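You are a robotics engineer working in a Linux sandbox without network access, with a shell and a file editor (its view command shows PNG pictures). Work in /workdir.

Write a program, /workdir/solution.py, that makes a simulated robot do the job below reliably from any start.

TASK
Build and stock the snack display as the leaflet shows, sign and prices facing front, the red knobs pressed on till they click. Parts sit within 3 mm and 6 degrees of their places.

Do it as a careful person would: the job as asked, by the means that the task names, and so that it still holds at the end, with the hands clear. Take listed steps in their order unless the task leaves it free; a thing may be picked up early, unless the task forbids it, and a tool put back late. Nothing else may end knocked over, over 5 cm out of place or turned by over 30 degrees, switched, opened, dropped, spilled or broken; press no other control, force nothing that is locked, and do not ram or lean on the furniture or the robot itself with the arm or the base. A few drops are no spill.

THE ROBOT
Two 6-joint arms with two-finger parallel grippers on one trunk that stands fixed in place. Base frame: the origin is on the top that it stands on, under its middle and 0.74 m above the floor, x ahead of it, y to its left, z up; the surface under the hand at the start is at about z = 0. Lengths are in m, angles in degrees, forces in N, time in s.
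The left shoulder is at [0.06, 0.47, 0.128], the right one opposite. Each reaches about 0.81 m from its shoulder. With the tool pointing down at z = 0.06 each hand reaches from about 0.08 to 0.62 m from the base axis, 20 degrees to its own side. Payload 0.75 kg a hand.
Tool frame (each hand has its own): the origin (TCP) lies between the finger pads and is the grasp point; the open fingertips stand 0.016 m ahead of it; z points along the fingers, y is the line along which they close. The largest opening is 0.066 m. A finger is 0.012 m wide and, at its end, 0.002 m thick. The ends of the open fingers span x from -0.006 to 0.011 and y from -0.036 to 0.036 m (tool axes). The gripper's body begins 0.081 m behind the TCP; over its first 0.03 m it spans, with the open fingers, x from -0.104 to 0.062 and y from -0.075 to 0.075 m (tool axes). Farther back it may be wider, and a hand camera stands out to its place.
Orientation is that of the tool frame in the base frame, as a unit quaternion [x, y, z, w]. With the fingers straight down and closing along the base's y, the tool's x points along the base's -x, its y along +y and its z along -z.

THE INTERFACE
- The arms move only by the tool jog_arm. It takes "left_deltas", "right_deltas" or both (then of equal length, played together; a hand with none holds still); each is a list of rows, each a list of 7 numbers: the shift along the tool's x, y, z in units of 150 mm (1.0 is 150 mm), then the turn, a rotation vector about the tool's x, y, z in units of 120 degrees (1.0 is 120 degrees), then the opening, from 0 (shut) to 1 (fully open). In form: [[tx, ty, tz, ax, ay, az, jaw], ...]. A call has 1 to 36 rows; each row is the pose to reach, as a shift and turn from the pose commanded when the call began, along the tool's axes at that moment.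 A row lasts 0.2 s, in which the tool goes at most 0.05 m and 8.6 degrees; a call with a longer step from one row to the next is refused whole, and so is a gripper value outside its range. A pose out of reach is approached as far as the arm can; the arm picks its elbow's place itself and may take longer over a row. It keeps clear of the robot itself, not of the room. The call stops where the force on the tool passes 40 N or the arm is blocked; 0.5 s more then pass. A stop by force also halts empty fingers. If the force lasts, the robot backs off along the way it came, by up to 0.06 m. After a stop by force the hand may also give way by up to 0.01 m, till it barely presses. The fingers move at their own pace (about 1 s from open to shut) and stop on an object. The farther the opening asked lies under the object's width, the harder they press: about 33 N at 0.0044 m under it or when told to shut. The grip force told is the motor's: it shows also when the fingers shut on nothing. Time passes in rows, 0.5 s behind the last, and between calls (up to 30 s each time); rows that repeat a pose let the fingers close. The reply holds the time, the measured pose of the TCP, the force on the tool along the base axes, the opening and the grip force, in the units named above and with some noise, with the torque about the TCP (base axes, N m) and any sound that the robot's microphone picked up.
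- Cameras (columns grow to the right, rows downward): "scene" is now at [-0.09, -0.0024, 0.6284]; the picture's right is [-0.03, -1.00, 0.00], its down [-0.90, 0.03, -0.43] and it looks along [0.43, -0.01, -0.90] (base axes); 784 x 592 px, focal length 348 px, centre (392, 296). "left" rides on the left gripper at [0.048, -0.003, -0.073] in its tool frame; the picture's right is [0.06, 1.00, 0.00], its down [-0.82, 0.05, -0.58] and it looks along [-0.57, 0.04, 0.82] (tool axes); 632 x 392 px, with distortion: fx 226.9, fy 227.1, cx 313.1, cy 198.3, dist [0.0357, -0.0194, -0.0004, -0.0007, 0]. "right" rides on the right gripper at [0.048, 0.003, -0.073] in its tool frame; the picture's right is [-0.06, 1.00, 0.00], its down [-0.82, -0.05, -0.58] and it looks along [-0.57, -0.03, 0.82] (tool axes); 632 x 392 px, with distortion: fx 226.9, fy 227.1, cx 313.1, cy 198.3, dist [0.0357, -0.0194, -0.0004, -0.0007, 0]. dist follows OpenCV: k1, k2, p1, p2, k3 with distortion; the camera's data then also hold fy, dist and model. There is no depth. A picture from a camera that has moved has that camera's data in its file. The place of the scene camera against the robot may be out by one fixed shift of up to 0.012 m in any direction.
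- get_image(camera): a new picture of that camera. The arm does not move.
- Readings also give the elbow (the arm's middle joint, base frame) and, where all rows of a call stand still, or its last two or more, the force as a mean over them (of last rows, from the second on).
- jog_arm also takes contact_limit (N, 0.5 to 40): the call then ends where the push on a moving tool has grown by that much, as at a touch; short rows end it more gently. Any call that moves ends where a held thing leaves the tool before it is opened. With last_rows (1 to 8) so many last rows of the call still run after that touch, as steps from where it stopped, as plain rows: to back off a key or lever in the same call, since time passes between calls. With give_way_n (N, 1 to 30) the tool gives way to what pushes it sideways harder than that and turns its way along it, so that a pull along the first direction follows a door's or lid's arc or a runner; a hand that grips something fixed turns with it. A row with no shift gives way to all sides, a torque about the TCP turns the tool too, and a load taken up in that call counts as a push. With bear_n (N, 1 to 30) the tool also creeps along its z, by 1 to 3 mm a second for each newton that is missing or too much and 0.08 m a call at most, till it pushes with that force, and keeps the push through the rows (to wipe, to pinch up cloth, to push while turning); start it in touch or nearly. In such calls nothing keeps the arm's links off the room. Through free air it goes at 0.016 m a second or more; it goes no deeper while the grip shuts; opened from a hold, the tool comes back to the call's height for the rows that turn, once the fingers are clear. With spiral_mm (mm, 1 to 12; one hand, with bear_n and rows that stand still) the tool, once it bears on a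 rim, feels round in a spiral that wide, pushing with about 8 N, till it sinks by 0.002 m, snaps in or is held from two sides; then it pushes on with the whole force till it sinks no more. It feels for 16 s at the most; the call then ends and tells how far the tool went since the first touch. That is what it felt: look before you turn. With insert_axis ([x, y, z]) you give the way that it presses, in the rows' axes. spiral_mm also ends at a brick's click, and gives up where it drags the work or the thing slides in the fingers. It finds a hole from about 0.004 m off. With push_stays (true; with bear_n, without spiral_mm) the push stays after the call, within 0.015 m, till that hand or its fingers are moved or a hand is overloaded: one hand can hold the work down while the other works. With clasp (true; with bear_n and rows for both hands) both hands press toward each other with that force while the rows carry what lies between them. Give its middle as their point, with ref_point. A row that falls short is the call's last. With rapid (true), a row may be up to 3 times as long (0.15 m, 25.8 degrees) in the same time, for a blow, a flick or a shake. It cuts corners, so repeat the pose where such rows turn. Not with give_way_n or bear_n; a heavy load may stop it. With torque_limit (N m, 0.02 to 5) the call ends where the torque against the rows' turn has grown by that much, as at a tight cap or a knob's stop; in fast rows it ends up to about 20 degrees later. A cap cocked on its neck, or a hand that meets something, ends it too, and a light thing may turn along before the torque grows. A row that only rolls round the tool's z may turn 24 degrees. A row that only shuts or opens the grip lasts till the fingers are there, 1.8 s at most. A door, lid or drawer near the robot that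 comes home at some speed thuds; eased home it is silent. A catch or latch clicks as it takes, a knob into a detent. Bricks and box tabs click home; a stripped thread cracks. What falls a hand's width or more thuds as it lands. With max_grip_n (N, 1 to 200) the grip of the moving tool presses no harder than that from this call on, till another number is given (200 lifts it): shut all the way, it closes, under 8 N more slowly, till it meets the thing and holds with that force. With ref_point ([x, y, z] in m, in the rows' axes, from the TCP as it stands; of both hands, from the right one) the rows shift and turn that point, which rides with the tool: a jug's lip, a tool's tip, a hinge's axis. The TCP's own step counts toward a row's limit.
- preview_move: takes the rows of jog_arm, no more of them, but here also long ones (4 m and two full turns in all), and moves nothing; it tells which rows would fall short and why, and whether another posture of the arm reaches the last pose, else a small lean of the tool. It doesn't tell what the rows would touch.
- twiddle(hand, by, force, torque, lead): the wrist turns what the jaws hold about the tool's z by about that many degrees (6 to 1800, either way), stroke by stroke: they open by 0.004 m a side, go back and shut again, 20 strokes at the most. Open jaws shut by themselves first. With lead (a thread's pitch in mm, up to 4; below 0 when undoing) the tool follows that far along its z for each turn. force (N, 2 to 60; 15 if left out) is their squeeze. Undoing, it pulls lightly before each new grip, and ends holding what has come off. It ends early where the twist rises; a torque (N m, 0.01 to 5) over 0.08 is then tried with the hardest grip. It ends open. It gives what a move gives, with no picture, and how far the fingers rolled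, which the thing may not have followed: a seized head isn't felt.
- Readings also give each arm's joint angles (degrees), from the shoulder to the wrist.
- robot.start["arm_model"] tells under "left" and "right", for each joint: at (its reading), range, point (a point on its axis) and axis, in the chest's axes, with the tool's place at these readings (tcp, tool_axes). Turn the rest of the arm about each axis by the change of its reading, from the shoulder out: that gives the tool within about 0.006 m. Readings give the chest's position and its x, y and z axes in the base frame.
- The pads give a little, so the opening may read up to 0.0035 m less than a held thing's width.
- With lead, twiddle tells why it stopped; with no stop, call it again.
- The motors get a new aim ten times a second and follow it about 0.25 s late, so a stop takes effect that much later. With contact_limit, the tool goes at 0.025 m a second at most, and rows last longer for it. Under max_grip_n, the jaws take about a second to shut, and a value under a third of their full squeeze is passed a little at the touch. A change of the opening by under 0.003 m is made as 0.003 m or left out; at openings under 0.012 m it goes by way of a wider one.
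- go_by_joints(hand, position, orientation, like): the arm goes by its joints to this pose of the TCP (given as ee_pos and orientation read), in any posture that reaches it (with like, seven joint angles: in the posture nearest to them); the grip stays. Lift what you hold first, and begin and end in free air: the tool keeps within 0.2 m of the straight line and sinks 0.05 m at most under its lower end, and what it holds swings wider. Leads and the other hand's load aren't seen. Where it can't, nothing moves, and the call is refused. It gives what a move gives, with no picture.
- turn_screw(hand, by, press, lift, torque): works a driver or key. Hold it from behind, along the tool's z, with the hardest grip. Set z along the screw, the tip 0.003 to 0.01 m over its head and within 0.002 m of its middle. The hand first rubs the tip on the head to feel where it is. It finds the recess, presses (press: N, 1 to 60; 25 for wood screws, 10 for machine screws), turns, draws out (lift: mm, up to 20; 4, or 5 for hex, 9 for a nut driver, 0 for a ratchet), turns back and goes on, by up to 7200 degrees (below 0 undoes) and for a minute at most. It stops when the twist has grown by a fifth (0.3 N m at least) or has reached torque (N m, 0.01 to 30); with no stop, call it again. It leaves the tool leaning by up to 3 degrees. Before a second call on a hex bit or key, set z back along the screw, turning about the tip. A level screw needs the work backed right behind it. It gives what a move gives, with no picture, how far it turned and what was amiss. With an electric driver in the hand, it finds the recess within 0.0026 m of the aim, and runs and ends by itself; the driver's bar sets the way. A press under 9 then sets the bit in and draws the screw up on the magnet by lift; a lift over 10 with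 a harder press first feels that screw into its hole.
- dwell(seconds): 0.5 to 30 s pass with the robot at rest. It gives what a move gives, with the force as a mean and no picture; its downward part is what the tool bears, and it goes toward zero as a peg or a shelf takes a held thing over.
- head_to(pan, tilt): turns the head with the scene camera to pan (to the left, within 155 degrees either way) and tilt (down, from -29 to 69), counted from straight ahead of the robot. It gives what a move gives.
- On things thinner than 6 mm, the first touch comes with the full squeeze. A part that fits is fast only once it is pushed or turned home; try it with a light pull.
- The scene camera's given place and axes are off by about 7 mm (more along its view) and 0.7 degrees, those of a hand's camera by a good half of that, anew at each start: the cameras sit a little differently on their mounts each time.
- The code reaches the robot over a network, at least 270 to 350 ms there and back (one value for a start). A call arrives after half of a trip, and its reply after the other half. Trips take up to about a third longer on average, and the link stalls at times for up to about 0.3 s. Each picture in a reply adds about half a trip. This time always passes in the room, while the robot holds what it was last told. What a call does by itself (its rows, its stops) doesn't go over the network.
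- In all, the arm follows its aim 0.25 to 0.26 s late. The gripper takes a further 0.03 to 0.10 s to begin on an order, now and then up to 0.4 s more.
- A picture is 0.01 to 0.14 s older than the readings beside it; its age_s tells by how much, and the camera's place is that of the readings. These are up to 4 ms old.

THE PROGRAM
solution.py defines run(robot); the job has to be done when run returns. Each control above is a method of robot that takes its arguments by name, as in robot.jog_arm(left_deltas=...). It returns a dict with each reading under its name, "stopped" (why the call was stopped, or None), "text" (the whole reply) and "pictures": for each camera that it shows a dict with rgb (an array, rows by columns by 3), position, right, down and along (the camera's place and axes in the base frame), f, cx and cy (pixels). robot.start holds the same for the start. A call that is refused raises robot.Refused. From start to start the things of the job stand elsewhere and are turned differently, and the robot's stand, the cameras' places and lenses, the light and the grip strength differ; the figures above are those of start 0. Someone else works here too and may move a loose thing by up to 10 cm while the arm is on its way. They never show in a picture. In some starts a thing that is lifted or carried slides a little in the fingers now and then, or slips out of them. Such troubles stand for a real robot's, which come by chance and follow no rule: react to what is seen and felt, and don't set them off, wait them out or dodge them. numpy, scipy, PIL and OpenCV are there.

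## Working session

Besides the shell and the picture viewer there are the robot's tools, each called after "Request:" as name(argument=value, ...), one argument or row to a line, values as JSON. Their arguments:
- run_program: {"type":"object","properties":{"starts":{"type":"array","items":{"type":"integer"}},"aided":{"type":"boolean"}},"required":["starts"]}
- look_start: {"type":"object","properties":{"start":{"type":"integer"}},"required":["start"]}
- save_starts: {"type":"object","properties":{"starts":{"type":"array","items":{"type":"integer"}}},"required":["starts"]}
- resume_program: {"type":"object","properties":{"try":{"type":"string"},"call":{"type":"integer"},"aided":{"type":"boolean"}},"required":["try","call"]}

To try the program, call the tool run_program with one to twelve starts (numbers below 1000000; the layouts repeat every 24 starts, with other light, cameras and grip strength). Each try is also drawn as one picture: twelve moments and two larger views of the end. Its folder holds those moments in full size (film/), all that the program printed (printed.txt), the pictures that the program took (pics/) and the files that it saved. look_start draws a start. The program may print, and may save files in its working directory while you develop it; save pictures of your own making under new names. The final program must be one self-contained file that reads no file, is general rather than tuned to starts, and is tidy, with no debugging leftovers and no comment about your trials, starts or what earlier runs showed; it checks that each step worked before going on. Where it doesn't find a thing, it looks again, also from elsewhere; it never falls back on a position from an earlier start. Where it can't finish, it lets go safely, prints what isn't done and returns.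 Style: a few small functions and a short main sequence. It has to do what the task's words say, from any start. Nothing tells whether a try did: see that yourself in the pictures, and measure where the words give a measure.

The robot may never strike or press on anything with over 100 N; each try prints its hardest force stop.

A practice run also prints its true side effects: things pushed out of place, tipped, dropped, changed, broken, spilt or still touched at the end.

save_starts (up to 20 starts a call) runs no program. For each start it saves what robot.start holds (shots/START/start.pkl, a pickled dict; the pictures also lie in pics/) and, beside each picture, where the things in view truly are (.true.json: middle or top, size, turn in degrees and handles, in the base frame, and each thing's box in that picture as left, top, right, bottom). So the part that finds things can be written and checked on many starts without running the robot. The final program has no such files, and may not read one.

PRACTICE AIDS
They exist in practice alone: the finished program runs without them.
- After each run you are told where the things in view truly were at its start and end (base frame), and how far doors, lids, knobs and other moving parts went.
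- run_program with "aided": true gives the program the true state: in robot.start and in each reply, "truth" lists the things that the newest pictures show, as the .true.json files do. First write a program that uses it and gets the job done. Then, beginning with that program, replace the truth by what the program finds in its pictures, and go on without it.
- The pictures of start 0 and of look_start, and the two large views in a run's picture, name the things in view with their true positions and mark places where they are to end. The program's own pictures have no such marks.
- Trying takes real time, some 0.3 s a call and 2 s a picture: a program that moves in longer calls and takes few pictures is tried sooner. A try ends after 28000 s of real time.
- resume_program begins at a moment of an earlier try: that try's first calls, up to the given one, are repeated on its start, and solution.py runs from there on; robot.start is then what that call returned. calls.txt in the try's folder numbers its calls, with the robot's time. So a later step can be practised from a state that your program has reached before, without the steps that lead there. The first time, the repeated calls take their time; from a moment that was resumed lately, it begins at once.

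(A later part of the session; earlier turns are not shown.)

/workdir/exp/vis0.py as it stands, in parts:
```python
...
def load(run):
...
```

```bash
cd /workdir; for s in 0 9; do sed -n '/left mast/,$p' runs/015_start$s/log.txt | grep -v "vote\|File\|\^\^\|r = f\|approached\|backed" | cut -c1-190 | head -95; done
```

```text
  22   67.1 ===== left mast
  22   67.1 pick mast [ 424. -241.  104.] right w18@0,130 lean50 cost0.1
  23   70.7    grip 32.0 -> 31.9 0.0 tool moved [-0.2  0.8  0.6]
  26   78.8    look mast:ok(e0.73 p0.77 s8 n189 d2.9/0.4)
  29   86.1    grip 0.0 -> 15.2 33.0 tool moved [ 0.1 -0.  -0. ]
  31   88.2    look mast:ok(e0.79 p0.16 s3 n178 d1.9/0.6)
  31   88.2    in hand [ 0.6 -1.3 -2.1 -0.5  0.2  0. ]
  31   88.2 insert
  34   99.6    look plinth:ok(e0.81 p0.99 s0 n72 d0.2/0.0) mast:ok(e0.79 p0.36 s2 n177 d1.0/0.6)
  36  103.0    look plinth:ok(e0.90 p1.00 s0 n64 d0.2/0.1) mast:ok(e0.81 p0.29 s0 n178 d0.1/0.0)
  37  106.0    probed [-4.3  0.8  4.9  0.3 12.2  0.2] F [0.6, -0.4, 1.4] hover [-3.5  0.   4.5  0.  12.   0. ]
  38  109.0    probed [ 0.4 -1.2 -4.5 -0.3 12.  -0.2] F [0.9, -0.5, 1.9] entered [ 1.2  0.  -2.5  0.  12.   0. ]
  39  116.2    reply {'stopped': "stopped in row 29 (right hand): the force on the tool changed by as much as was asked; the commanded pose now lies on the row's line, as far along as the to
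  39  116.2    probed [ -1.4  -0.2 -14.3  -0.5   0.2  -0.8] F [-1.4, -2.2, 1.1] down
  40  116.2    look plinth:ok(e0.94 p0.99 s1 n66 d0.4/0.2) mast:ok(e0.86 p0.28 s1 n167 d0.6/0.2)
  40  116.2    probed [ -0.9   0.5 -13.5  -0.2   0.2  -0.6] F [-1.4, -2.2, 1.1] seen
  40  116.2 leave; in hand [ 0.3 -0.3 -2.  -0.1  0.7  0. ]
  41  118.8    grip 23.0 -> 22.9 0.0 tool moved [-2.  -2.2 -1.5]
  43  121.2    look plinth:ok(e0.92 p0.94 s4 n109 d0.9/0.3) mast:ok(e0.77 p0.52 s12 n176 d4.0/0.7)
  43  121.2 TROUBLE in leave : the mast sits 4.0 mm and 1.2 degrees off
  43  121.2    sits [  3.9   0.2 -13.   -0.1  -1.1  -0.5]
  43  121.2 ===== right mast
  43  121.2 pick mast [ 425. -360.  104.] right w18@0,130 lean50 cost0.1
  44  124.3    grip 32.0 -> 31.9 0.1 tool moved [ 0.1 -0.3  0.2]
  47  132.8    look mast:ok(e0.72 p0.99 s5 n194 d1.3/0.2)
  49  138.0    grip 0.0 -> 15.6 32.9 tool moved [-0.  -0.3 -0.2]
  51  140.1    look mast:ok(e0.78 p0.48 s3 n182 d2.5/0.7)
  51  140.1    in hand [ 0.  -1.6 -1.6 -0.6 -0.   0. ]
  51  140.1 insert
  53  145.1    look plinth:ok(e0.84 p0.77 s1 n62 d0.7/0.1) mast:ok(e0.76 p0.06 s0 n181 d0.4/0.1)
  55  148.6    look plinth:unseen mast:ok(e0.78 p0.10 s0 n182 d0.3/0.1)
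  56  151.2    probed [ -0.6  -2.8   3.5 -12.   -0.1   0. ] F [0.6, 1.3, 2.4] hover [  0.   -3.5   4.5 -12.    0.    0. ]
  57  153.4    probed [ -0.3   0.8  -2.7 -12.    0.3   0.3] F [1.0, 2.3, 1.3] entered [  0.    1.2  -2.5 -12.    0.    0. ]
  58  155.8    reply {'stopped': "stopped in row 6 (right hand): the force on the tool changed by as much as was asked; the commanded pose now lies on the row's line, as far along as the too
  58  155.8    probed [ -0.6   0.2  -4.1 -10.1   0.5   0.3] F [-3.8, -4.3, -1.5] down
  59  155.8    look plinth:unseen mast:ok(e0.77 p0.12 s1 n172 d0.9/0.3)
  59  155.8    probed [ -0.4  -0.6  -4.2 -10.2   0.9   0.3] F [-3.8, -4.3, -1.5] seen
  62  160.7    look plinth:ok(e0.74 p1.00 s1 n22 d0.7/0.3) mast:ok(e0.77 p0.07 s0 n182 d0.5/0.2)
  64  164.9    probed [ -0.2  -2.7   4.5 -11.8   0.1  -0. ] F [0.2, 0.7, 2.0] hover [  0.   -3.5   4.5 -12.    0.    0. ]
  65  167.2    probed [ -0.5  -0.1  -1.6 -12.    0.   -0. ] F [-0.1, -0.4, 0.9] entered [  0.    1.2  -2.5 -12.    0.    0. ]
  66  170.2    reply {'stopped': "stopped in row 9 (right hand): the force on the tool changed by as much as was asked; the commanded pose now lies on the row's line, as far along as the too
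  66  170.2    probed [-1.3 -0.1 -4.  -8.3  0.  -0.3] F [-2.8, -3.8, -1.8] down
  67  170.2    look plinth:unseen mast:ok(e0.81 p0.12 s1 n173 d0.5/0.1)
  67  170.2    probed [-0.5 -1.  -3.9 -8.3  0.2 -0.3] F [-2.8, -3.8, -1.8] seen
  70  175.0    look plinth:ok(e0.76 p0.50 s0 n16 d0.4/0.2) mast:ok(e0.76 p0.17 s5 n180 d2.7/1.3)
  71  177.8    probed [  0.3  -2.2   4.4 -11.8  -0.    0.2] F [-0.1, -0.1, 1.8] hover [  0.   -3.5   4.5 -12.    0.    0. ]
  72  180.1    probed [ -1.    2.5   0.5 -11.7  -0.    0.4] F [0.8, 2.2, 2.3] entered [  0.    1.2  -2.5 -12.    0.    0. ]
  75  183.6    look plinth:ok(e0.82 p0.50 s0 n23 d0.4/0.1) mast:ok(e0.77 p0.26 s0 n180 d0.4/0.1)
  76  186.3    probed [ -0.1  -1.9   4.5 -11.7  -0.1   0.1] F [1.5, 2.5, 0.6] hover [  0.   -3.5   4.5 -12.    0.    0. ]
  77  188.6    probed [ -1.5   1.5   1.  -11.8   0.6  -0.1] F [1.4, 2.0, 0.8] entered [  0.    1.2  -2.5 -12.    0.    0. ]
  80  192.2    look plinth:ok(e0.84 p0.50 s0 n21 d0.1/0.1) mast:ok(e0.75 p0.17 s0 n180 d0.2/0.1)
  81  194.8    probed [ -1.5  -4.1   5.4 -12.1   0.3   0.1] F [1.2, 1.7, 1.3] hover [  0.   -3.5   4.5 -12.    0.    0. ]
  82  197.2    probed [ -0.5   1.8  -0.2 -11.8   0.3  -0. ] F [0.4, 3.2, 2.3] entered [  0.    1.2  -2.5 -12.    0.    0. ]
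  83  204.8    probed [  0.    3.4 -12.3   0.7   0.1   0.3] F [0.4, 2.0, 5.4] down
  84  204.8    look plinth:unseen mast:ok(e0.82 p0.14 s2 n172 d2.5/1.1)
  84  204.8    probed [ -0.1   0.3 -12.4  -0.3   0.7   0.4] F [0.4, 2.0, 5.4] seen
  84  204.8 leave; in hand [-0.  -1.9 -1.6 -0.7  0.3  0. ]
  85  207.3    grip 23.0 -> 22.4 0.1 tool moved [-0.3  1.4 -1.9]
  87  209.6    look plinth:ok(e0.64 p1.00 s4 n40 d1.6/0.5) mast:ok(e0.73 p0.80 s3 n176 d2.6/0.2)
  87  209.6    before pin [-0.8 -1.1  1.6 -0.6  0.6  0.8]
  87  209.6    sits [ -0.2  -0.3 -13.7  -0.4   0.4   0.1]
  87  209.6 ===== header
  88  218.1 pick header [508. 253.  27.] left w6@-35,40 lean40 cost2.7
  89  220.0    grip 20.0 -> 20.5 0.1 tool moved [ 0.4  0.5 -0.3]
  91  223.6    look header:ok(e0.88 p0.17 s7 n204 d3.9/0.3)
  93  226.8    look header:ok(e0.83 p0.34 s1 n307 d0.3/0.2)
  95  231.9    grip 0.0 -> 4.8 33.2 tool moved [ 0.4 -0.3  0.1]
  97  234.0    look header:ok(e0.61 p0.45 s2 n298 d1.2/0.5)
  97  234.0    in hand [ 0.1  0.2 -0.4  0.4 -0.5 -0.1]
  97  234.0 insert
  99  240.8    look plinth:ok(e0.90 p0.94 s2 n147 d2.1/0.4) header:ok(e0.63 p0.37 s1 n299 d0.6/0.3) mast:ok(e0.58 p0.98 s0 n19 d0.1/0.1) mast:ok(e0.67 p0.76 s1 n52 d0.3/0.3)
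 101  243.7    look plinth:ok(e0.81 p0.67 s1 n179 d0.6/0.1) header:ok(e0.64 p0.35 s1 n302 d0.1/0.5) mast:ok(e0.63 p0.97 s1 n22 d0.4/0.1) mast:ok(e0.54 p0.69 s0 n49 d0.3/0.2)
 103  247.9    probed [-1.  -3.7  0.7  6.9  0.3  0.2] F [6.8, -7.5, 4.1] hover [ 0.  -3.5  2.7  7.   0.   0. ]
 104  249.9    reply {'stopped': "stopped in row 4 (left hand): the force on the tool changed by as much as was asked; the commanded pose now lies on the row's line, as far along as the tool
 104  249.9    probed [-0.7 -1.2  5.7  7.4 -0.3  0.2] F [-2.9, 2.2, -2.2] entered [ 0.   1.2 -4.3  7.   0.   0. ]
 107  253.2    look plinth:ok(e0.84 p0.68 s0 n179 d0.4/0.0) header:ok(e0.66 p0.36 s1 n303 d0.1/0.5) mast:ok(e0.61 p0.97 s0 n23 d0.2/0.0) mast:ok(e0.50 p0.76 s2 n43 d0.8/0.1)
 108  255.9    probed [ 0.4 -4.1  2.2  6.6 -0.2  0.1] F [5.3, -7.2, 2.3] hover [ 0.  -3.5  2.7  7.   0.   0. ]
 109  257.7    reply {'stopped': "stopped in row 2 (left hand): the force on the tool changed by as much as was asked; the commanded pose now lies on the row's line, as far along as the tool
 109  257.7    probed [-0.1 -2.6  3.8  6.8 -0.1  0.1] F [-5.4, 5.8, -4.9] entered [ 0.   1.2 -4.3  7.   0.   0. ]
 112  261.1    look plinth:ok(e0.89 p0.72 s0 n179 d0.3/0.0) header:ok(e0.67 p0.36 s0 n303 d0.1/0.1) mast:ok(e0.62 p0.97 s0 n22 d0.1/0.0) mast:ok(e0.61 p0.91 s0 n41 d0.0/0.1)
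 115  266.8    probed [-0.7 -3.1  4.3  7.1 -0.  -0. ] F [7.4, -7.6, 2.8] hover [ 0.  -3.5  2.7  7.   0.   0. ]
 116  268.9    reply {'stopped': "stopped in row 4 (left hand): the force on the tool changed by as much as was asked; the commanded pose now lies on the row's line, as far along as the tool
 116  268.9    probed [-0.5 -3.3  2.2  6.7  0.2  0. ] F [-3.6, 4.8, -3.2] entered [ 0.   1.2 -4.3  7.   0.   0. ]
 119  272.5    look plinth:ok(e0.88 p0.73 s0 n178 d0.2/0.0) header:ok(e0.67 p0.35 s0 n303 d0.1/0.1) mast:ok(e0.76 p0.97 s0 n22 d0.6/0.2) mast:ok(e0.57 p0.91 s0 n43 d0.1/0.0)
 120  275.3    probed [ 0.5 -3.2  0.9  6.7  0.   0.3] F [6.3, -8.7, 3.5] hover [ 0.  -3.5  2.7  7.   0.   0. ]
 121  277.4    reply {'stopped': "stopped in row 3 (left hand): the force on the tool changed by as much as was asked; the commanded pose now lies on the row's line, as far along as the tool
 121  277.4    probed [ 0.9 -2.5  0.1  6.9 -0.   0.4] F [3.8, -3.9, 1.5] entered [ 0.   1.2 -4.3  7.   0.   0. ]
 124  281.0    look plinth:ok(e0.79 p0.68 s0 n184 d0.3/0.1) header:ok(e0.64 p0.35 s0 n304 d0.2/0.0) mast:ok(e0.65 p0.96 s0 n27 d0.2/0.1) mast:ok(e0.50 p0.63 s0 n49 d0.1/0.0)
 125  283.8    probed [ 0.6 -3.   1.2  6.7  0.1  0.1] F [6.8, -8.7, 3.8] hover [ 0.  -3.5  2.7  7.   0.   0. ]
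 126  286.7    probed [ 0.7  0.6  0.8  7.3 -0.5 -0.2] F [3.8, -3.9, 1.6] entered [ 0.   1.2 -4.3  7.   0.   0. ]
 129  290.3    look plinth:ok(e0.85 p0.68 s1 n177 d0.6/0.1) header:ok(e0.64 p0.34 s0 n304 d0.2/0.3) mast:ok(e0.65 p0.98 s0 n23 d0.1/0.0) mast:ok(e0.50 p0.79 s1 n43 d0.8/0.2)
 131  294.6    probed [-0.7 -2.6  4.1  7.  -0.   0.1] F [6.5, -6.3, 2.1] hover [ 0.  -3.5  2.7  7.   0.   0. ]
 132  297.4    reply {'stopped': "stopped in row 7 (left hand): the force on the tool changed by as much as was asked; the commanded pose now lies on the row's line, as far along as the tool
 132  297.4    probed [-1.  -1.1 -2.3  6.6  0.4  0.2] F [-1.6, 0.7, -1.6] entered [ 0.   1.2 -4.3  7.   0.   0. ]
 133  298.9    reply {'stopped': "stopped in row 2 (left hand): the force on the tool changed by as much as was asked; the commanded pose now lies on the row's line, as far along as the tool
  23   72.3 ===== left mast
  25   82.2 pick mast [ 424. -106.  104.] left w18@0,130 lean60 cost0.2
  26   83.9    grip 32.0 -> 32.0 0.0 tool moved [ 0.3 -0.1  0.8]
  28   88.4    look mast:ok(e0.66 p0.97 s3 n200 d3.3/0.3)
  32   97.4    grip 0.0 -> 14.9 32.9 tool moved [-0.1  0.   0.2]
  34   99.7    look mast:ok(e0.77 p0.90 s5 n201 d3.4/1.5)
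  34   99.7    in hand [-2.3 -2.5  1.4 -1.   1.3  0. ]
  34   99.7 insert
  37  112.9    look plinth:ok(e0.69 p1.00 s1 n37 d1.0/0.1) mast:ok(e0.81 p0.21 s1 n197 d0.8/0.4)
  39  116.3    look plinth:ok(e0.72 p1.00 s0 n33 d0.3/0.1) mast:ok(e0.80 p0.21 s0 n197 d0.0/0.0)
  40  119.5    probed [  0.9  -2.9   4.9 -11.7   0.1  -0.1] F [1.2, -1.7, 2.9] hover [  0.   -3.5   4.5 -12.    0.    0. ]
  41  121.9    probed [ -0.5   1.1  -3.  -11.9   0.4  -0.3] F [-1.9, 5.1, 3.0] entered [  0.    1.2  -2.5 -12.    0.    0. ]
  42  129.3    probed [  0.4   1.8 -13.8   0.5   0.   -0.2] F [-0.2, 1.2, 5.7] down
  43  129.3    look plinth:ok(e0.54 p1.00 s0 n25 d0.3/0.0) mast:ok(e0.80 p0.15 s4 n183 d1.0/0.4)
  43  129.3    probed [  1.    0.8 -13.6   0.2   0.2  -0.3] F [-0.2, 1.2, 5.7] seen
  43  129.3 leave; in hand [-2.7 -3.1  1.2 -1.3  1.6  0. ]
  44  131.9    grip 23.0 -> 22.6 0.1 tool moved [ 0.2  1.9 -4. ]
  46  134.2    look plinth:ok(e0.66 p1.00 s2 n66 d1.0/0.1) mast:ok(e0.80 p0.52 s12 n190 d4.6/0.7)
  46  134.2    before pin [ 0.   2.  -0.2  0.5  0.3  0.1]
  46  134.2    sits [  0.1   1.1 -14.    0.3   0.3   0. ]
  46  134.2 ===== right mast
  48  143.4 pick mast [ 408. -218.  104.] right w18@0,130 lean50 cost0.2
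  49  145.4    grip 32.0 -> 32.0 0.1 tool moved [0.6 0.1 0.1]
  51  152.2    look mast:ok(e0.76 p0.99 s5 n192 d3.3/0.2)
  55  161.2    grip 0.0 -> 16.3 33.2 tool moved [-0.1 -0.1 -0.1]
  57  163.3    look mast:ok(e0.74 p0.68 s0 n186 d0.5/0.2)
  57  163.3    in hand [ 0.8  0.1 -0.2  0.1 -0.3  0. ]
  57  163.3 insert
  59  169.4    look plinth:ok(e0.81 p1.00 s2 n140 d1.1/0.3) mast:ok(e0.75 p0.07 s0 n187 d0.4/0.0)
  61  172.8    look plinth:ok(e0.82 p1.00 s0 n135 d0.4/0.1) mast:ok(e0.73 p0.07 s0 n187 d0.1/0.0)
  62  175.3    probed [ -0.6  -3.4   3.6 -11.8  -0.1   0.1] F [1.0, 2.1, 2.1] hover [  0.   -3.5   4.5 -12.    0.    0. ]
  63  177.7    probed [ -2.7   1.4  -0.2 -11.9   0.3   0.1] F [1.4, 1.0, 2.5] entered [  0.    1.2  -2.5 -12.    0.    0. ]
  64  185.4    probed [ -2.    4.2 -12.9   1.    0.1   0.3] F [1.1, 2.6, 7.7] down
  65  185.4    look plinth:ok(e0.83 p0.99 s1 n126 d0.8/0.2) mast:ok(e0.74 p0.08 s4 n178 d3.3/1.5)
  65  185.4    probed [ -0.    0.9 -13.7  -0.4  -0.4   0.3] F [1.1, 2.6, 7.7] seen
  65  185.4 leave; in hand [ 4.3 -0.1 -0.5  0.  -1.7  0. ]
  66  188.4    grip 23.0 -> 22.6 0.1 tool moved [-1.4  0.4 -2.9]
  68  190.7    look plinth:ok(e0.82 p0.98 s2 n202 d1.0/0.1) mast:ok(e0.66 p0.32 s15 n178 d4.4/1.4)
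  68  190.7    before pin [-0.2  1.2  0.1  0.4  0.2  0.2]
  68  190.7    sits [ -0.    0.6 -13.9   0.2   0.2   0. ]
  68  190.7 ===== header
  70  201.5 pick header [608. 397.  27.] left w6@-35,40 lean20 cost1.0
  71  202.8    grip 20.0 -> 19.5 0.0 tool moved [1.7 0.1 0.8]
  73  206.7    look header:ok(e0.90 p0.40 s7 n283 d3.1/0.5)
  75  209.8    look header:ok(e0.81 p0.71 s1 n243 d0.4/0.0)
  80  220.6    grip 0.0 -> 5.0 32.6 tool moved [0.4 0.7 0.5]
  82  222.8    look header:ok(e0.78 p0.78 s1 n282 d1.1/0.7)
  82  222.8    in hand [-1.6  0.7  0.5  0.4  0.4  0.3]
  82  222.8 insert
  84  228.7    look plinth:ok(e0.90 p0.90 s1 n234 d0.9/0.2) header:ok(e0.73 p0.65 s0 n281 d0.2/0.2) mast:ok(e0.50 p0.67 s0 n21 d0.1/0.1) mast:ok(e0.72 p0.99 s2 n29 d0.9/0.1)
  86  231.6    look plinth:ok(e0.90 p0.88 s0 n239 d0.3/0.1) header:ok(e0.73 p0.66 s0 n281 d0.1/0.1) mast:ok(e0.58 p0.66 s0 n18 d0.1/0.1) mast:ok(e0.75 p0.99 s1 n30 d0.5/0.1)
  87  234.2    probed [-0.6 -3.6  1.6  7.2  0.4  0.2] F [6.3, -5.5, 3.6] hover [ 0.  -3.5  2.7  7.   0.   0. ]
  88  236.9    reply {'stopped': "stopped in row 7 (left hand): the force on the tool changed by as much as was asked; the commanded pose now lies on the row's line, as far along as the tool
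  88  236.9    probed [-1.3  0.3  2.6  7.8 -0.2  0.1] F [1.6, -0.1, -0.1] entered [ 0.   1.2 -4.3  7.   0.   0. ]
  91  240.5    look plinth:ok(e0.90 p0.87 s0 n232 d0.2/0.0) header:ok(e0.74 p0.66 s0 n282 d0.2/0.1) mast:ok(e0.71 p0.65 s0 n17 d0.2/0.1) mast:ok(e0.78 p0.99 s0 n31 d0.2/0.0)
  93  244.5    probed [ 1.  -2.7  1.5  7.  -0.2  0.2] F [5.5, -5.4, 6.4] hover [ 0.  -3.5  2.7  7.   0.   0. ]
  94  247.3    probed [ 0.2 -0.4  1.9  7.4 -0.4 -0.3] F [-1.3, 1.1, 2.8] entered [ 0.   1.2 -4.3  7.   0.   0. ]
  97  250.9    look plinth:ok(e0.88 p0.97 s0 n235 d0.2/0.0) header:ok(e0.71 p0.66 s1 n280 d0.7/0.8) mast:ok(e0.42 p0.63 s0 n18 d0.1/0.1) mast:ok(e0.81 p0.99 s0 n33 d0.1/0.0)
  99  255.0    probed [ 0.1 -4.3  1.8  6.6 -0.2  0.1] F [5.0, -3.7, 2.3] hover [ 0.  -3.5  2.7  7.   0.   0. ]
 100  258.2    reply {'stopped': "stopped in row 7 (left hand): the force on the tool changed by as much as was asked; the commanded pose now lies on the row's line, as far along as the tool
 100  258.2    probed [-0.7  2.7 -3.1  7.6 -0.2 -0.2] F [4.2, -3.7, 6.8] entered [ 0.   1.2 -4.3  7.   0.   0. ]
 101  260.3    reply {'stopped': "stopped in row 5 (left hand): the force on the tool changed by as much as was asked; the commanded pose now lies on the row's line, as far along as the tool
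 101  260.3    probed [  1.6   1.2 -16.3   0.8   0.7   0.3] F [7.5, -5.1, 3.9] down
 102  260.3    look plinth:ok(e0.89 p0.78 s0 n276 d0.4/0.1) header:ok(e0.71 p0.60 s18 n263 d2.8/3.2) mast:ok(e0.48 p0.69 s2 n37 d0.6/0.1) mast:ok(e0.63 p0.08 s0 n21 d0.2/0.1)
 102  260.3    probed [ -1.   -0.2 -17.6   0.8   4.    0.4] F [7.5, -5.1, 3.9] seen
 105  266.2    look plinth:ok(e0.91 p0.94 s0 n214 d0.2/0.1) header:ok(e0.72 p0.57 s2 n255 d0.6/0.9) mast:ok(e0.56 p0.84 s0 n19 d0.0/0.1) mast:ok(e0.86 p0.99 s1 n36 d0.7/0.1)
 106  268.7    probed [ 0.5 -3.9  3.   6.8  0.3  0. ] F [5.6, -5.5, 2.6] hover [ 0.  -3.5  2.7  7.   0.   0. ]
 107  271.8    reply {'stopped': "stopped in row 8 (left hand): the force on the tool changed by as much as was asked; the commanded pose now lies on the row's line, as far along as the tool
 107  271.8    probed [ 1.5 -0.4  1.5  7.8 -0.6 -0.4] F [2.0, -2.0, 3.7] entered [ 0.   1.2 -4.3  7.   0.   0. ]
 110  275.3    look plinth:ok(e0.90 p0.95 s0 n202 d0.3/0.0) header:ok(e0.70 p0.56 s2 n253 d0.8/1.2) mast:unseen mast:ok(e0.80 p0.95 s2 n46 d0.5/0.6)
 114  282.5    probed [ 0.1 -4.1  4.   6.8 -0.1 -0.2] F [4.3, -3.7, 1.5] hover [ 0.  -3.5  2.7  7.   0.   0. ]
 115  285.9    reply {'stopped': "stopped in row 8 (left hand): the force on the tool changed by as much as was asked; the commanded pose now lies on the row's line, as far along as the tool
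 115  285.9    probed [ 0.8 -0.4  1.4  7.4 -0.4 -0.3] F [-2.6, 1.8, -1.1] entered [ 0.   1.2 -4.3  7.   0.   0. ]
 118  289.5    look plinth:ok(e0.90 p0.96 s0 n205 d0.2/0.0) header:ok(e0.72 p0.54 s2 n238 d0.6/1.1) mast:ok(e0.59 p0.88 s0 n21 d0.1/0.1) mast:ok(e0.87 p1.00 s1 n36 d0.3/0.1)
 119  292.4    probed [ 1.4 -3.7  2.6  7.  -0.2 -0.2] F [4.8, -5.0, 1.7] hover [ 0.  -3.5  2.7  7.   0.   0. ]
 120  295.4    probed [-0.3  0.2  2.3  7.4 -0.4 -0. ] F [1.8, -1.6, 1.0] entered [ 0.   1.2 -4.3  7.   0.   0. ]
 123  299.1    look plinth:ok(e0.89 p0.96 s0 n195 d0.1/0.0) header:ok(e0.70 p0.55 s1 n243 d0.2/0.3) mast:ok(e0.61 p0.81 s0 n22 d0.2/0.1) mast:ok(e0.77 p0.98 s1 n54 d0.1/0.3)
 125  303.4    probed [ 1.  -4.5  3.1  7.2 -0.1 -0.1] F [6.7, -5.1, 2.8] hover [ 0.  -3.5  2.7  7.   0.   0. ]
 126  306.2    probed [-1.   0.6  2.2  7.4 -0.3 -0.3] F [1.5, -1.4, 3.0] entered [ 0.   1.2 -4.3  7.   0.   0. ]
 129  309.8    look plinth:ok(e0.90 p0.96 s0 n193 d0.3/0.0) header:ok(e0.72 p0.54 s0 n239 d0.1/0.4) mast:ok(e0.53 p0.85 s0 n20 d0.4/0.1) mast:ok(e0.82 p0.99 s0 n49 d0.1/0.1)
 130  312.7    probed [ 1.  -2.9  2.3  6.8 -0.1  0. ] F [5.4, -3.9, 3.0] hover [ 0.  -3.5  2.7  7.   0.   0. ]
 131  315.6    probed [ 0.7  0.4 -0.8  7.7 -0.3 -0.1] F [3.8, -4.7, 5.4] entered [ 0.   1.2 -4.3  7.   0.   0. ]
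 132  317.5 TROUBLE in insert : the header does not go in
 132  317.5 Traceback (most recent call last):
    else: final_run(robot)
    job.build()
    self.install(seat)
    self.insert(arm, part, seat, move)
    raise Trouble(f'the {part} does not go in')
<run_path>.Trouble: the header does not go in

 132  317.5 end; cpu 28
```

View /workdir/runs/015_start0/film.png

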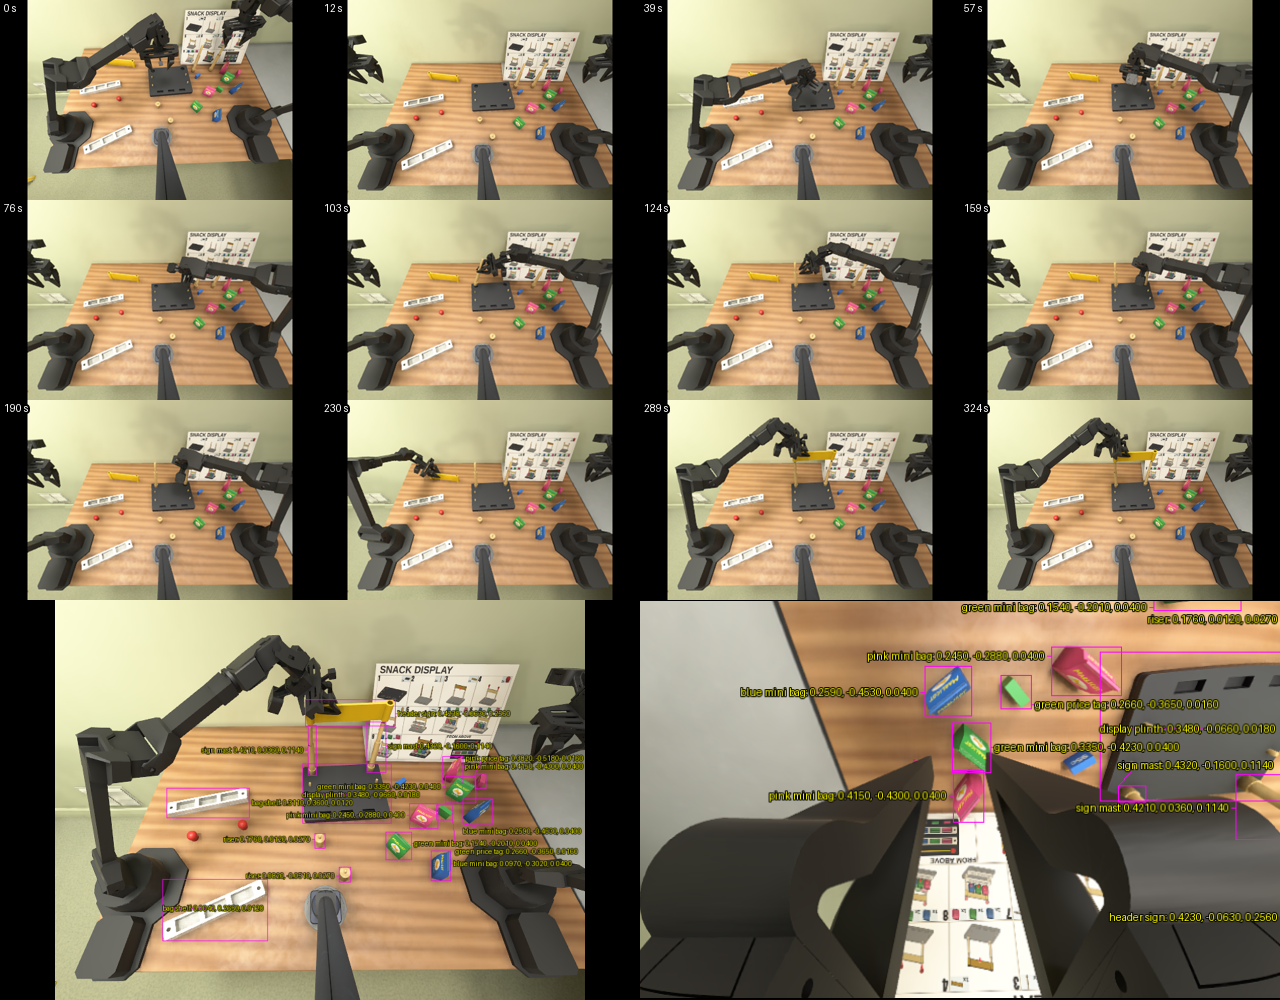

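```bash
cd /workdir; cat exp/sheet.py exp/st.py; ls runs/015_start0/pics | head -8; cat exp/vis0.py | sed -n '/def bundle/,$p' | head -60
```

```text
"""python exp/sheet.py DIR n1 n2 ... -> v/a.jpg (overlays side by side)"""
import sys,cv2,numpy as np,glob
d=sys.argv[1]; d=d if d.startswith('/') else '/workdir/runs/'+d
ims=[]
for n in sys.argv[2:]:
    im=cv2.imread(f'{d}/o{int(n):04d}.jpg'); k=len(sys.argv)-2
    w=1264 if k==1 else 800 if k<=4 else 632
    im=cv2.resize(im,(w,int(w*392/632) if k>1 else int(w*im.shape[0]/im.shape[1])),interpolation=cv2.INTER_AREA); cv2.putText(im,n,(5,20),0,.7,(255,255,255),2); ims.append(im)
c=1 if len(ims)==1 else 2 if len(ims)<=4 else 3
while len(ims)%c: ims.append(ims[0]*0)
cv2.imwrite('/workdir/v/a.jpg',np.vstack([np.hstack(ims[i:i+c]) for i in range(0,len(ims),c)]))
exec(open('/workdir/exp/lib.py').read())
exec(open('/workdir/dev/log.py').read().split('class Counted')[0])
def state(d,n): return Unpick(open((d if d.startswith('/') else '/workdir/runs/'+d)+'/state%04d.pkl'%n,'rb')).load()
def six(T): x = step_of(T); return np.r_[x[:3] / MM, x[3:] / DEG].round(1)
def why(w,part,place,rise=LIFT,play=PICK_PLAY,n=6):
    room=Room.of(w,[part]); out=[]
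    for side in SIDES:
        for g in GRIPS[part.kind]:
            T=place@ALIKE[part.kind]@g.pose
            S=np.stack([T,T@shift(z=-g.back),shift(z=rise)@T],1); q=readings(w,side,S)
            over=np.nan_to_num(np.maximum(JOINT_LOW-q,q-JOINT_HIGH),nan=9).max(1)/DEG
            for k in range(len(T)):
                if over[k].max()<25:
                    a,b=arm_gaps(room,side,inverse(side,S[k]),opening_for(g.width,play)); G=g.pose
                    out.append((max(over[k].max(),3-a.min()/MM,-b.min()/MM*2),side,round(g.width/MM),(G[[0,2],3]/MM).round(),round(np.arctan2(G[2,0],-G[2,2])/DEG),'over',over[k].round(),'palm',(a/MM).round(),'tips',(b/MM).round(1)))
    for o in sorted(out,key=lambda o:o[0])[:n]: print(*o[1:])
def shot(d,n):
    d=d if d.startswith('/') else '/workdir/runs/'+d
    w,data,cam,subj=Unpick(open(d+'/w%04d.pkl'%n,'rb')).load(); k=sorted(glob.glob(d+'/w*.pkl')).index(d+'/w%04d.pkl'%n)
    F=[f for f in sorted(glob.glob(d+'/pics/*.png')) if '/000_' not in f]
    return w,Picture(dict(data,rgb=cv2.imread(F[k])[:,:,::-1].copy()),cam),subj
000_left.json
000_left.png
000_right.json
000_right.png
000_scene.json
000_scene.png
008_scene.json
008_scene.png
def bundle(make, g, pics, Ms, keys, iters=6, R=(4, 3, 3, 2, 2, 2)):
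    g = dict(g)
    for it in range(iters):
        S = make(g); dS = [(make(dict(g, **{k: g[k] + 0.01}), S.counts).P - S.P) / 0.01 for k in keys]
        H = np.eye(len(keys)) * 0.3; b = np.zeros(len(keys))
        for j, p in enumerate(pics):
            Ms[j], (i, m, n, W, r) = fit(p, S, Ms[j], (R[it], R[it])); M = Ms[j]
            Q = S.P[i] @ M[:3, :3].T + M[:3, 3]; a = jac(p, Q, n); r = ((m - p.px(Q)) * n).sum(1)
            A = np.c_[a, np.cross(Q, a)]; B = np.stack([((d[i] @ M[:3, :3].T) * a).sum(1) for d in dS], 1)
            K = np.linalg.solve(A.T @ (W[:, None] * A) + 1e-3 * np.eye(6), A.T @ (W[:, None] * B)); B = B - A @ K
            H += B.T @ (W[:, None] * B); b += B.T @ (W * r)
        for k, x in zip(keys, np.linalg.solve(H, b)): g[k] += x
    print({k: (round(float(g[k]), 2), round(float(s), 2)) for k, s in zip(keys, np.sqrt(np.diag(np.linalg.inv(H))) * 0.5)})
    return g
```

```bash
cd /workdir; python exp/sheet.py 015_start0 14 43 75 101; python -c "
from PIL import Image; print(Image.open('v/a.jpg').size)"
```

```text
(1422, 1194)[ WARN:0@0.012] global loadsave.cpp:275 findDecoder imread_('/workdir/runs/015_start0/o0014.jpg'): can't open/read file: check file path/integrity
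Traceback (most recent call last):
  File "/workdir/exp/sheet.py", line 8, in <module>
    im=cv2.resize(im,(w,int(w*392/632) if k>1 else int(w*im.shape[0]/im.shape[1])),interpolation=cv2.INTER_AREA); cv2.putText(im,n,(5,20),0,.7,(255,255,255),2); ims.append(im)
cv2.error: OpenCV(4.12.0) /io/opencv/modules/imgproc/src/resize.cpp:4208: error: (-215:Assertion failed) !ssize.empty() in function 'resize'
```

View /workdir/v/a.jpg

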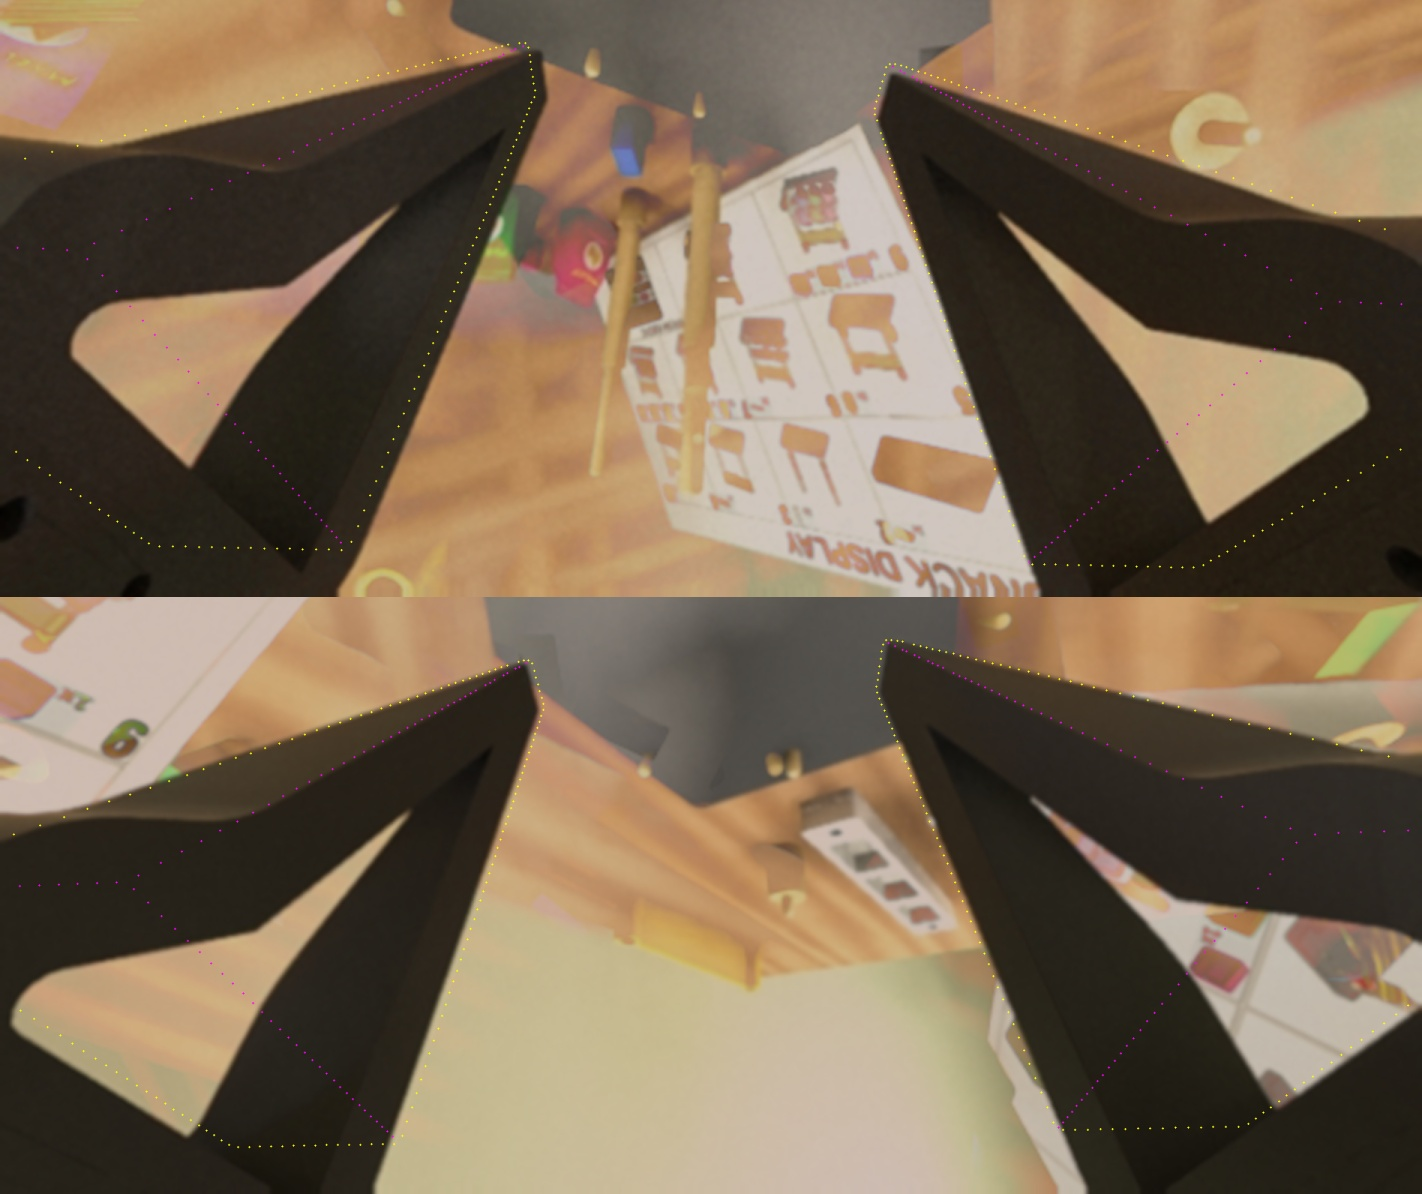

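```bash
cd /workdir; ls runs/015_start0/o*.jpg | sed 's/.*o0*//; s/.jpg//' | tr '\n' ' '; python exp/sheet.py 015_start0 20 43 75 101
```

```text
6 8 10 13 17 19 22 26 31 34 36 40 43 47 51 53 55 59 62 67 70 75 80 84 87 91 93 97 99 101 107 112 119 124 129 134 137 142 [ WARN:0@0.009] global loadsave.cpp:275 findDecoder imread_('/workdir/runs/015_start0/o0020.jpg'): can't open/read file: check file path/integrity
Traceback (most recent call last):
  File "/workdir/exp/sheet.py", line 8, in <module>
    im=cv2.resize(im,(w,int(w*392/632) if k>1 else int(w*im.shape[0]/im.shape[1])),interpolation=cv2.INTER_AREA); cv2.putText(im,n,(5,20),0,.7,(255,255,255),2); ims.append(im)
cv2.error: OpenCV(4.12.0) /io/opencv/modules/imgproc/src/resize.cpp:4208: error: (-215:Assertion failed) !ssize.empty() in function 'resize'
```

```bash
cd /workdir; python exp/sheet.py 015_start0 22 43 75 101
```

```text
(no output)
```

View /workdir/v/a.jpg

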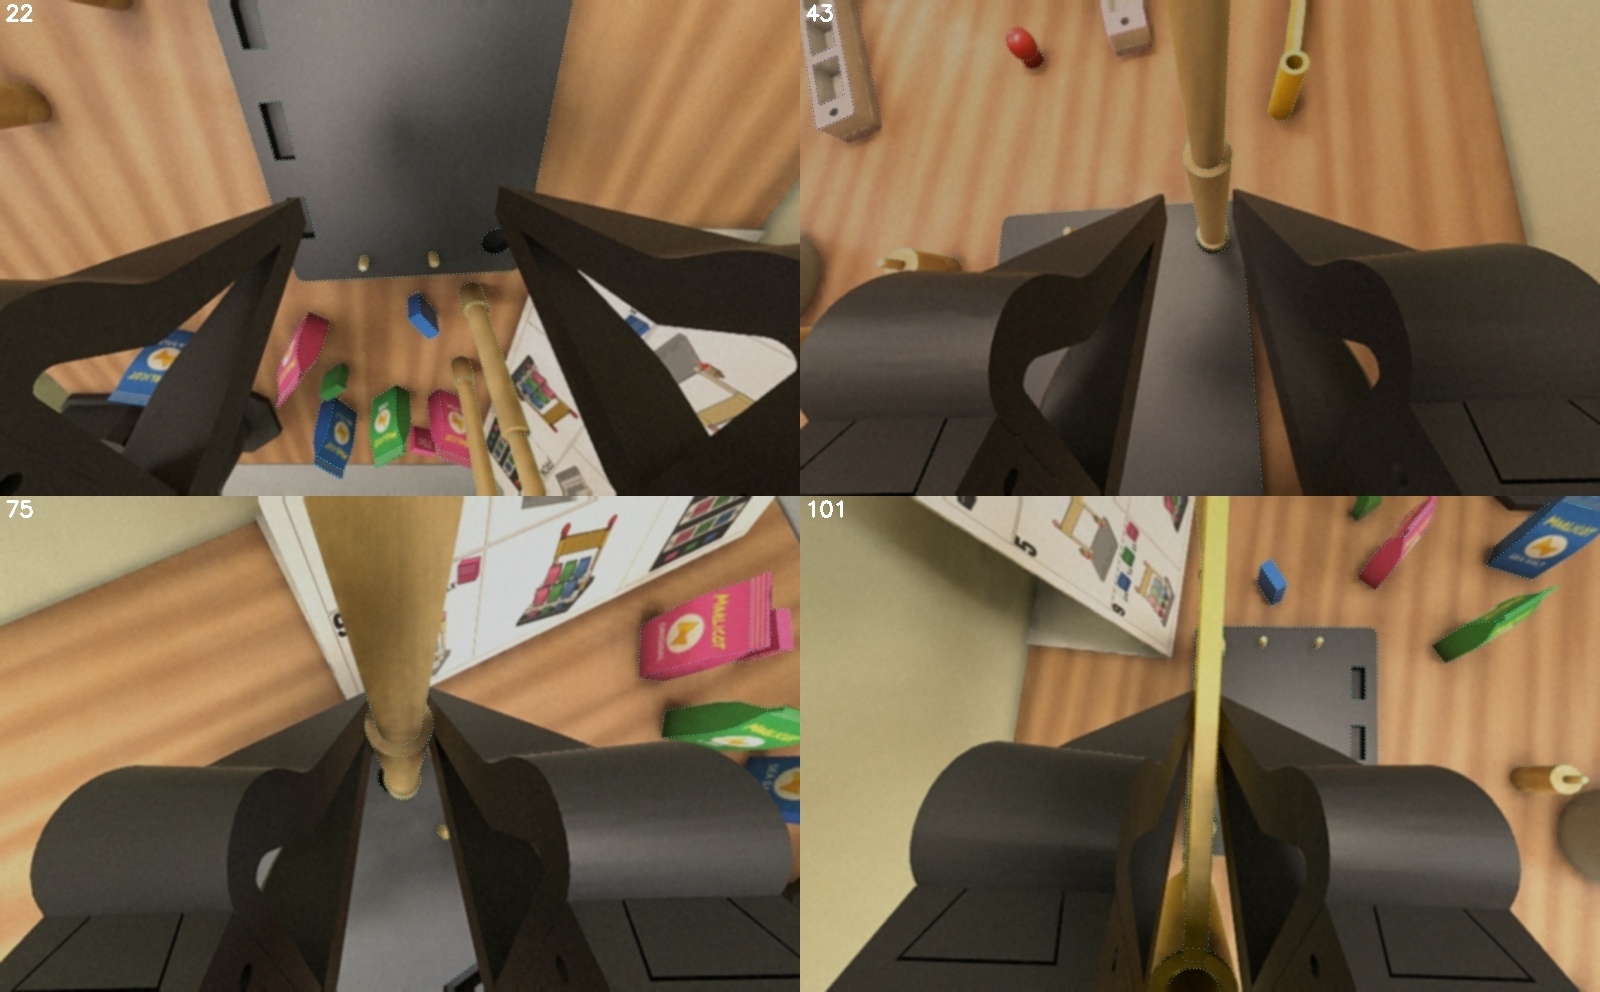

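```bash
cd /workdir; python - <<'P'
import glob,json,numpy as np
for d in ['005_start9','006_start5','006_start2','007_start8','007_start9','007_start10']:
    out=[]
    for f in sorted(glob.glob(f'runs/{d}/pics/*.json')):
        j=json.load(open(f))
        if 'scene' in f or '/000_' in f: continue
        out.append('%s z%.2f a%.0f'%(f.split('/')[-1][:3],j['position'][2],np.degrees(np.arccos(-j['along'][2]))))
    print(d,out)
P
```

```text
005_start9 ['006 z0.28 a35', '008 z0.23 a35', '011 z0.18 a35', '013 z0.16 a34', '016 z0.15 a35', '018 z0.13 a34', '021 z0.14 a35', '024 z0.25 a15', '026 z0.16 a55', '029 z0.14 a63', '031 z0.23 a28', '034 z0.21 a35', '036 z0.15 a55', '039 z0.08 a80', '041 z0.23 a37', '044 z0.20 a43', '046 z0.21 a46', '049 z0.21 a36', '051 z0.23 a24', '054 z0.21 a29', '057 z0.21 a38', '059 z0.22 a23']
006_start5 ['010 z0.26 a35', '013 z0.20 a35', '015 z0.27 a35', '018 z0.27 a35', '020 z0.19 a34', '022 z0.16 a59', '025 z0.12 a75', '027 z0.28 a25', '030 z0.27 a25', '032 z0.29 a15', '035 z0.27 a15', '037 z0.26 a36', '042 z0.21 a36', '045 z0.15 a36', '047 z0.11 a55', '050 z0.14 a36', '052 z0.13 a36', '057 z0.21 a34', '060 z0.17 a36', '062 z0.12 a64', '065 z0.17 a36', '067 z0.16 a36', '072 z0.20 a36', '075 z0.16 a36', '077 z0.16 a37', '079 z0.16 a37']
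006_start2 ['010 z0.26 a35', '013 z0.20 a35', '015 z0.27 a35', '018 z0.27 a35', '020 z0.18 a33', '022 z0.18 a59', '025 z0.28 a25', '028 z0.27 a25', '030 z0.28 a15', '033 z0.27 a15', '035 z0.26 a36']
007_start8 ['005 z0.34 a35', '007 z0.27 a35', '009 z0.25 a60', '012 z0.25 a74', '014 z0.22 a46', '021 z0.33 a105', '023 z0.33 a105', '026 z0.33 a105', '028 z0.33 a105', '030 z0.33 a105']
007_start9 ['005 z0.20 a36', '007 z0.15 a36', '009 z0.11 a60', '015 z0.20 a36', '017 z0.15 a36', '020 z0.15 a36', '022 z0.15 a36', '025 z0.15 a35', '027 z0.15 a34', '033 z0.18 a36', '035 z0.13 a59', '038 z0.10 a75', '044 z0.28 a105', '047 z0.28 a106', '049 z0.28 a105', '051 z0.28 a105', '054 z0.28 a105']
007_start10 ['005 z0.25 a35', '007 z0.19 a34', '009 z0.17 a49', '012 z0.19 a36', '015 z0.21 a35', '017 z0.20 a35', '019 z0.16 a55', '022 z0.18 a37']
```

```bash
cd /workdir; python - <<'P'
import cv2,numpy as np,glob
def g(d,n): return cv2.imread(glob.glob(f'runs/{d}/pics/{n}_*.png')[0])
ims=[g('005_start9','039'),g('006_start5','025'),g('007_start8','012'),g('007_start8','009')]
ims=[cv2.resize(i[:300],None,fx=1.3,fy=1.3,interpolation=cv2.INTER_CUBIC) for i in ims]
cv2.imwrite('v/a.jpg',np.vstack([np.hstack(ims[:2]),np.hstack(ims[2:])]))
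P
```

```text
(no output)
```

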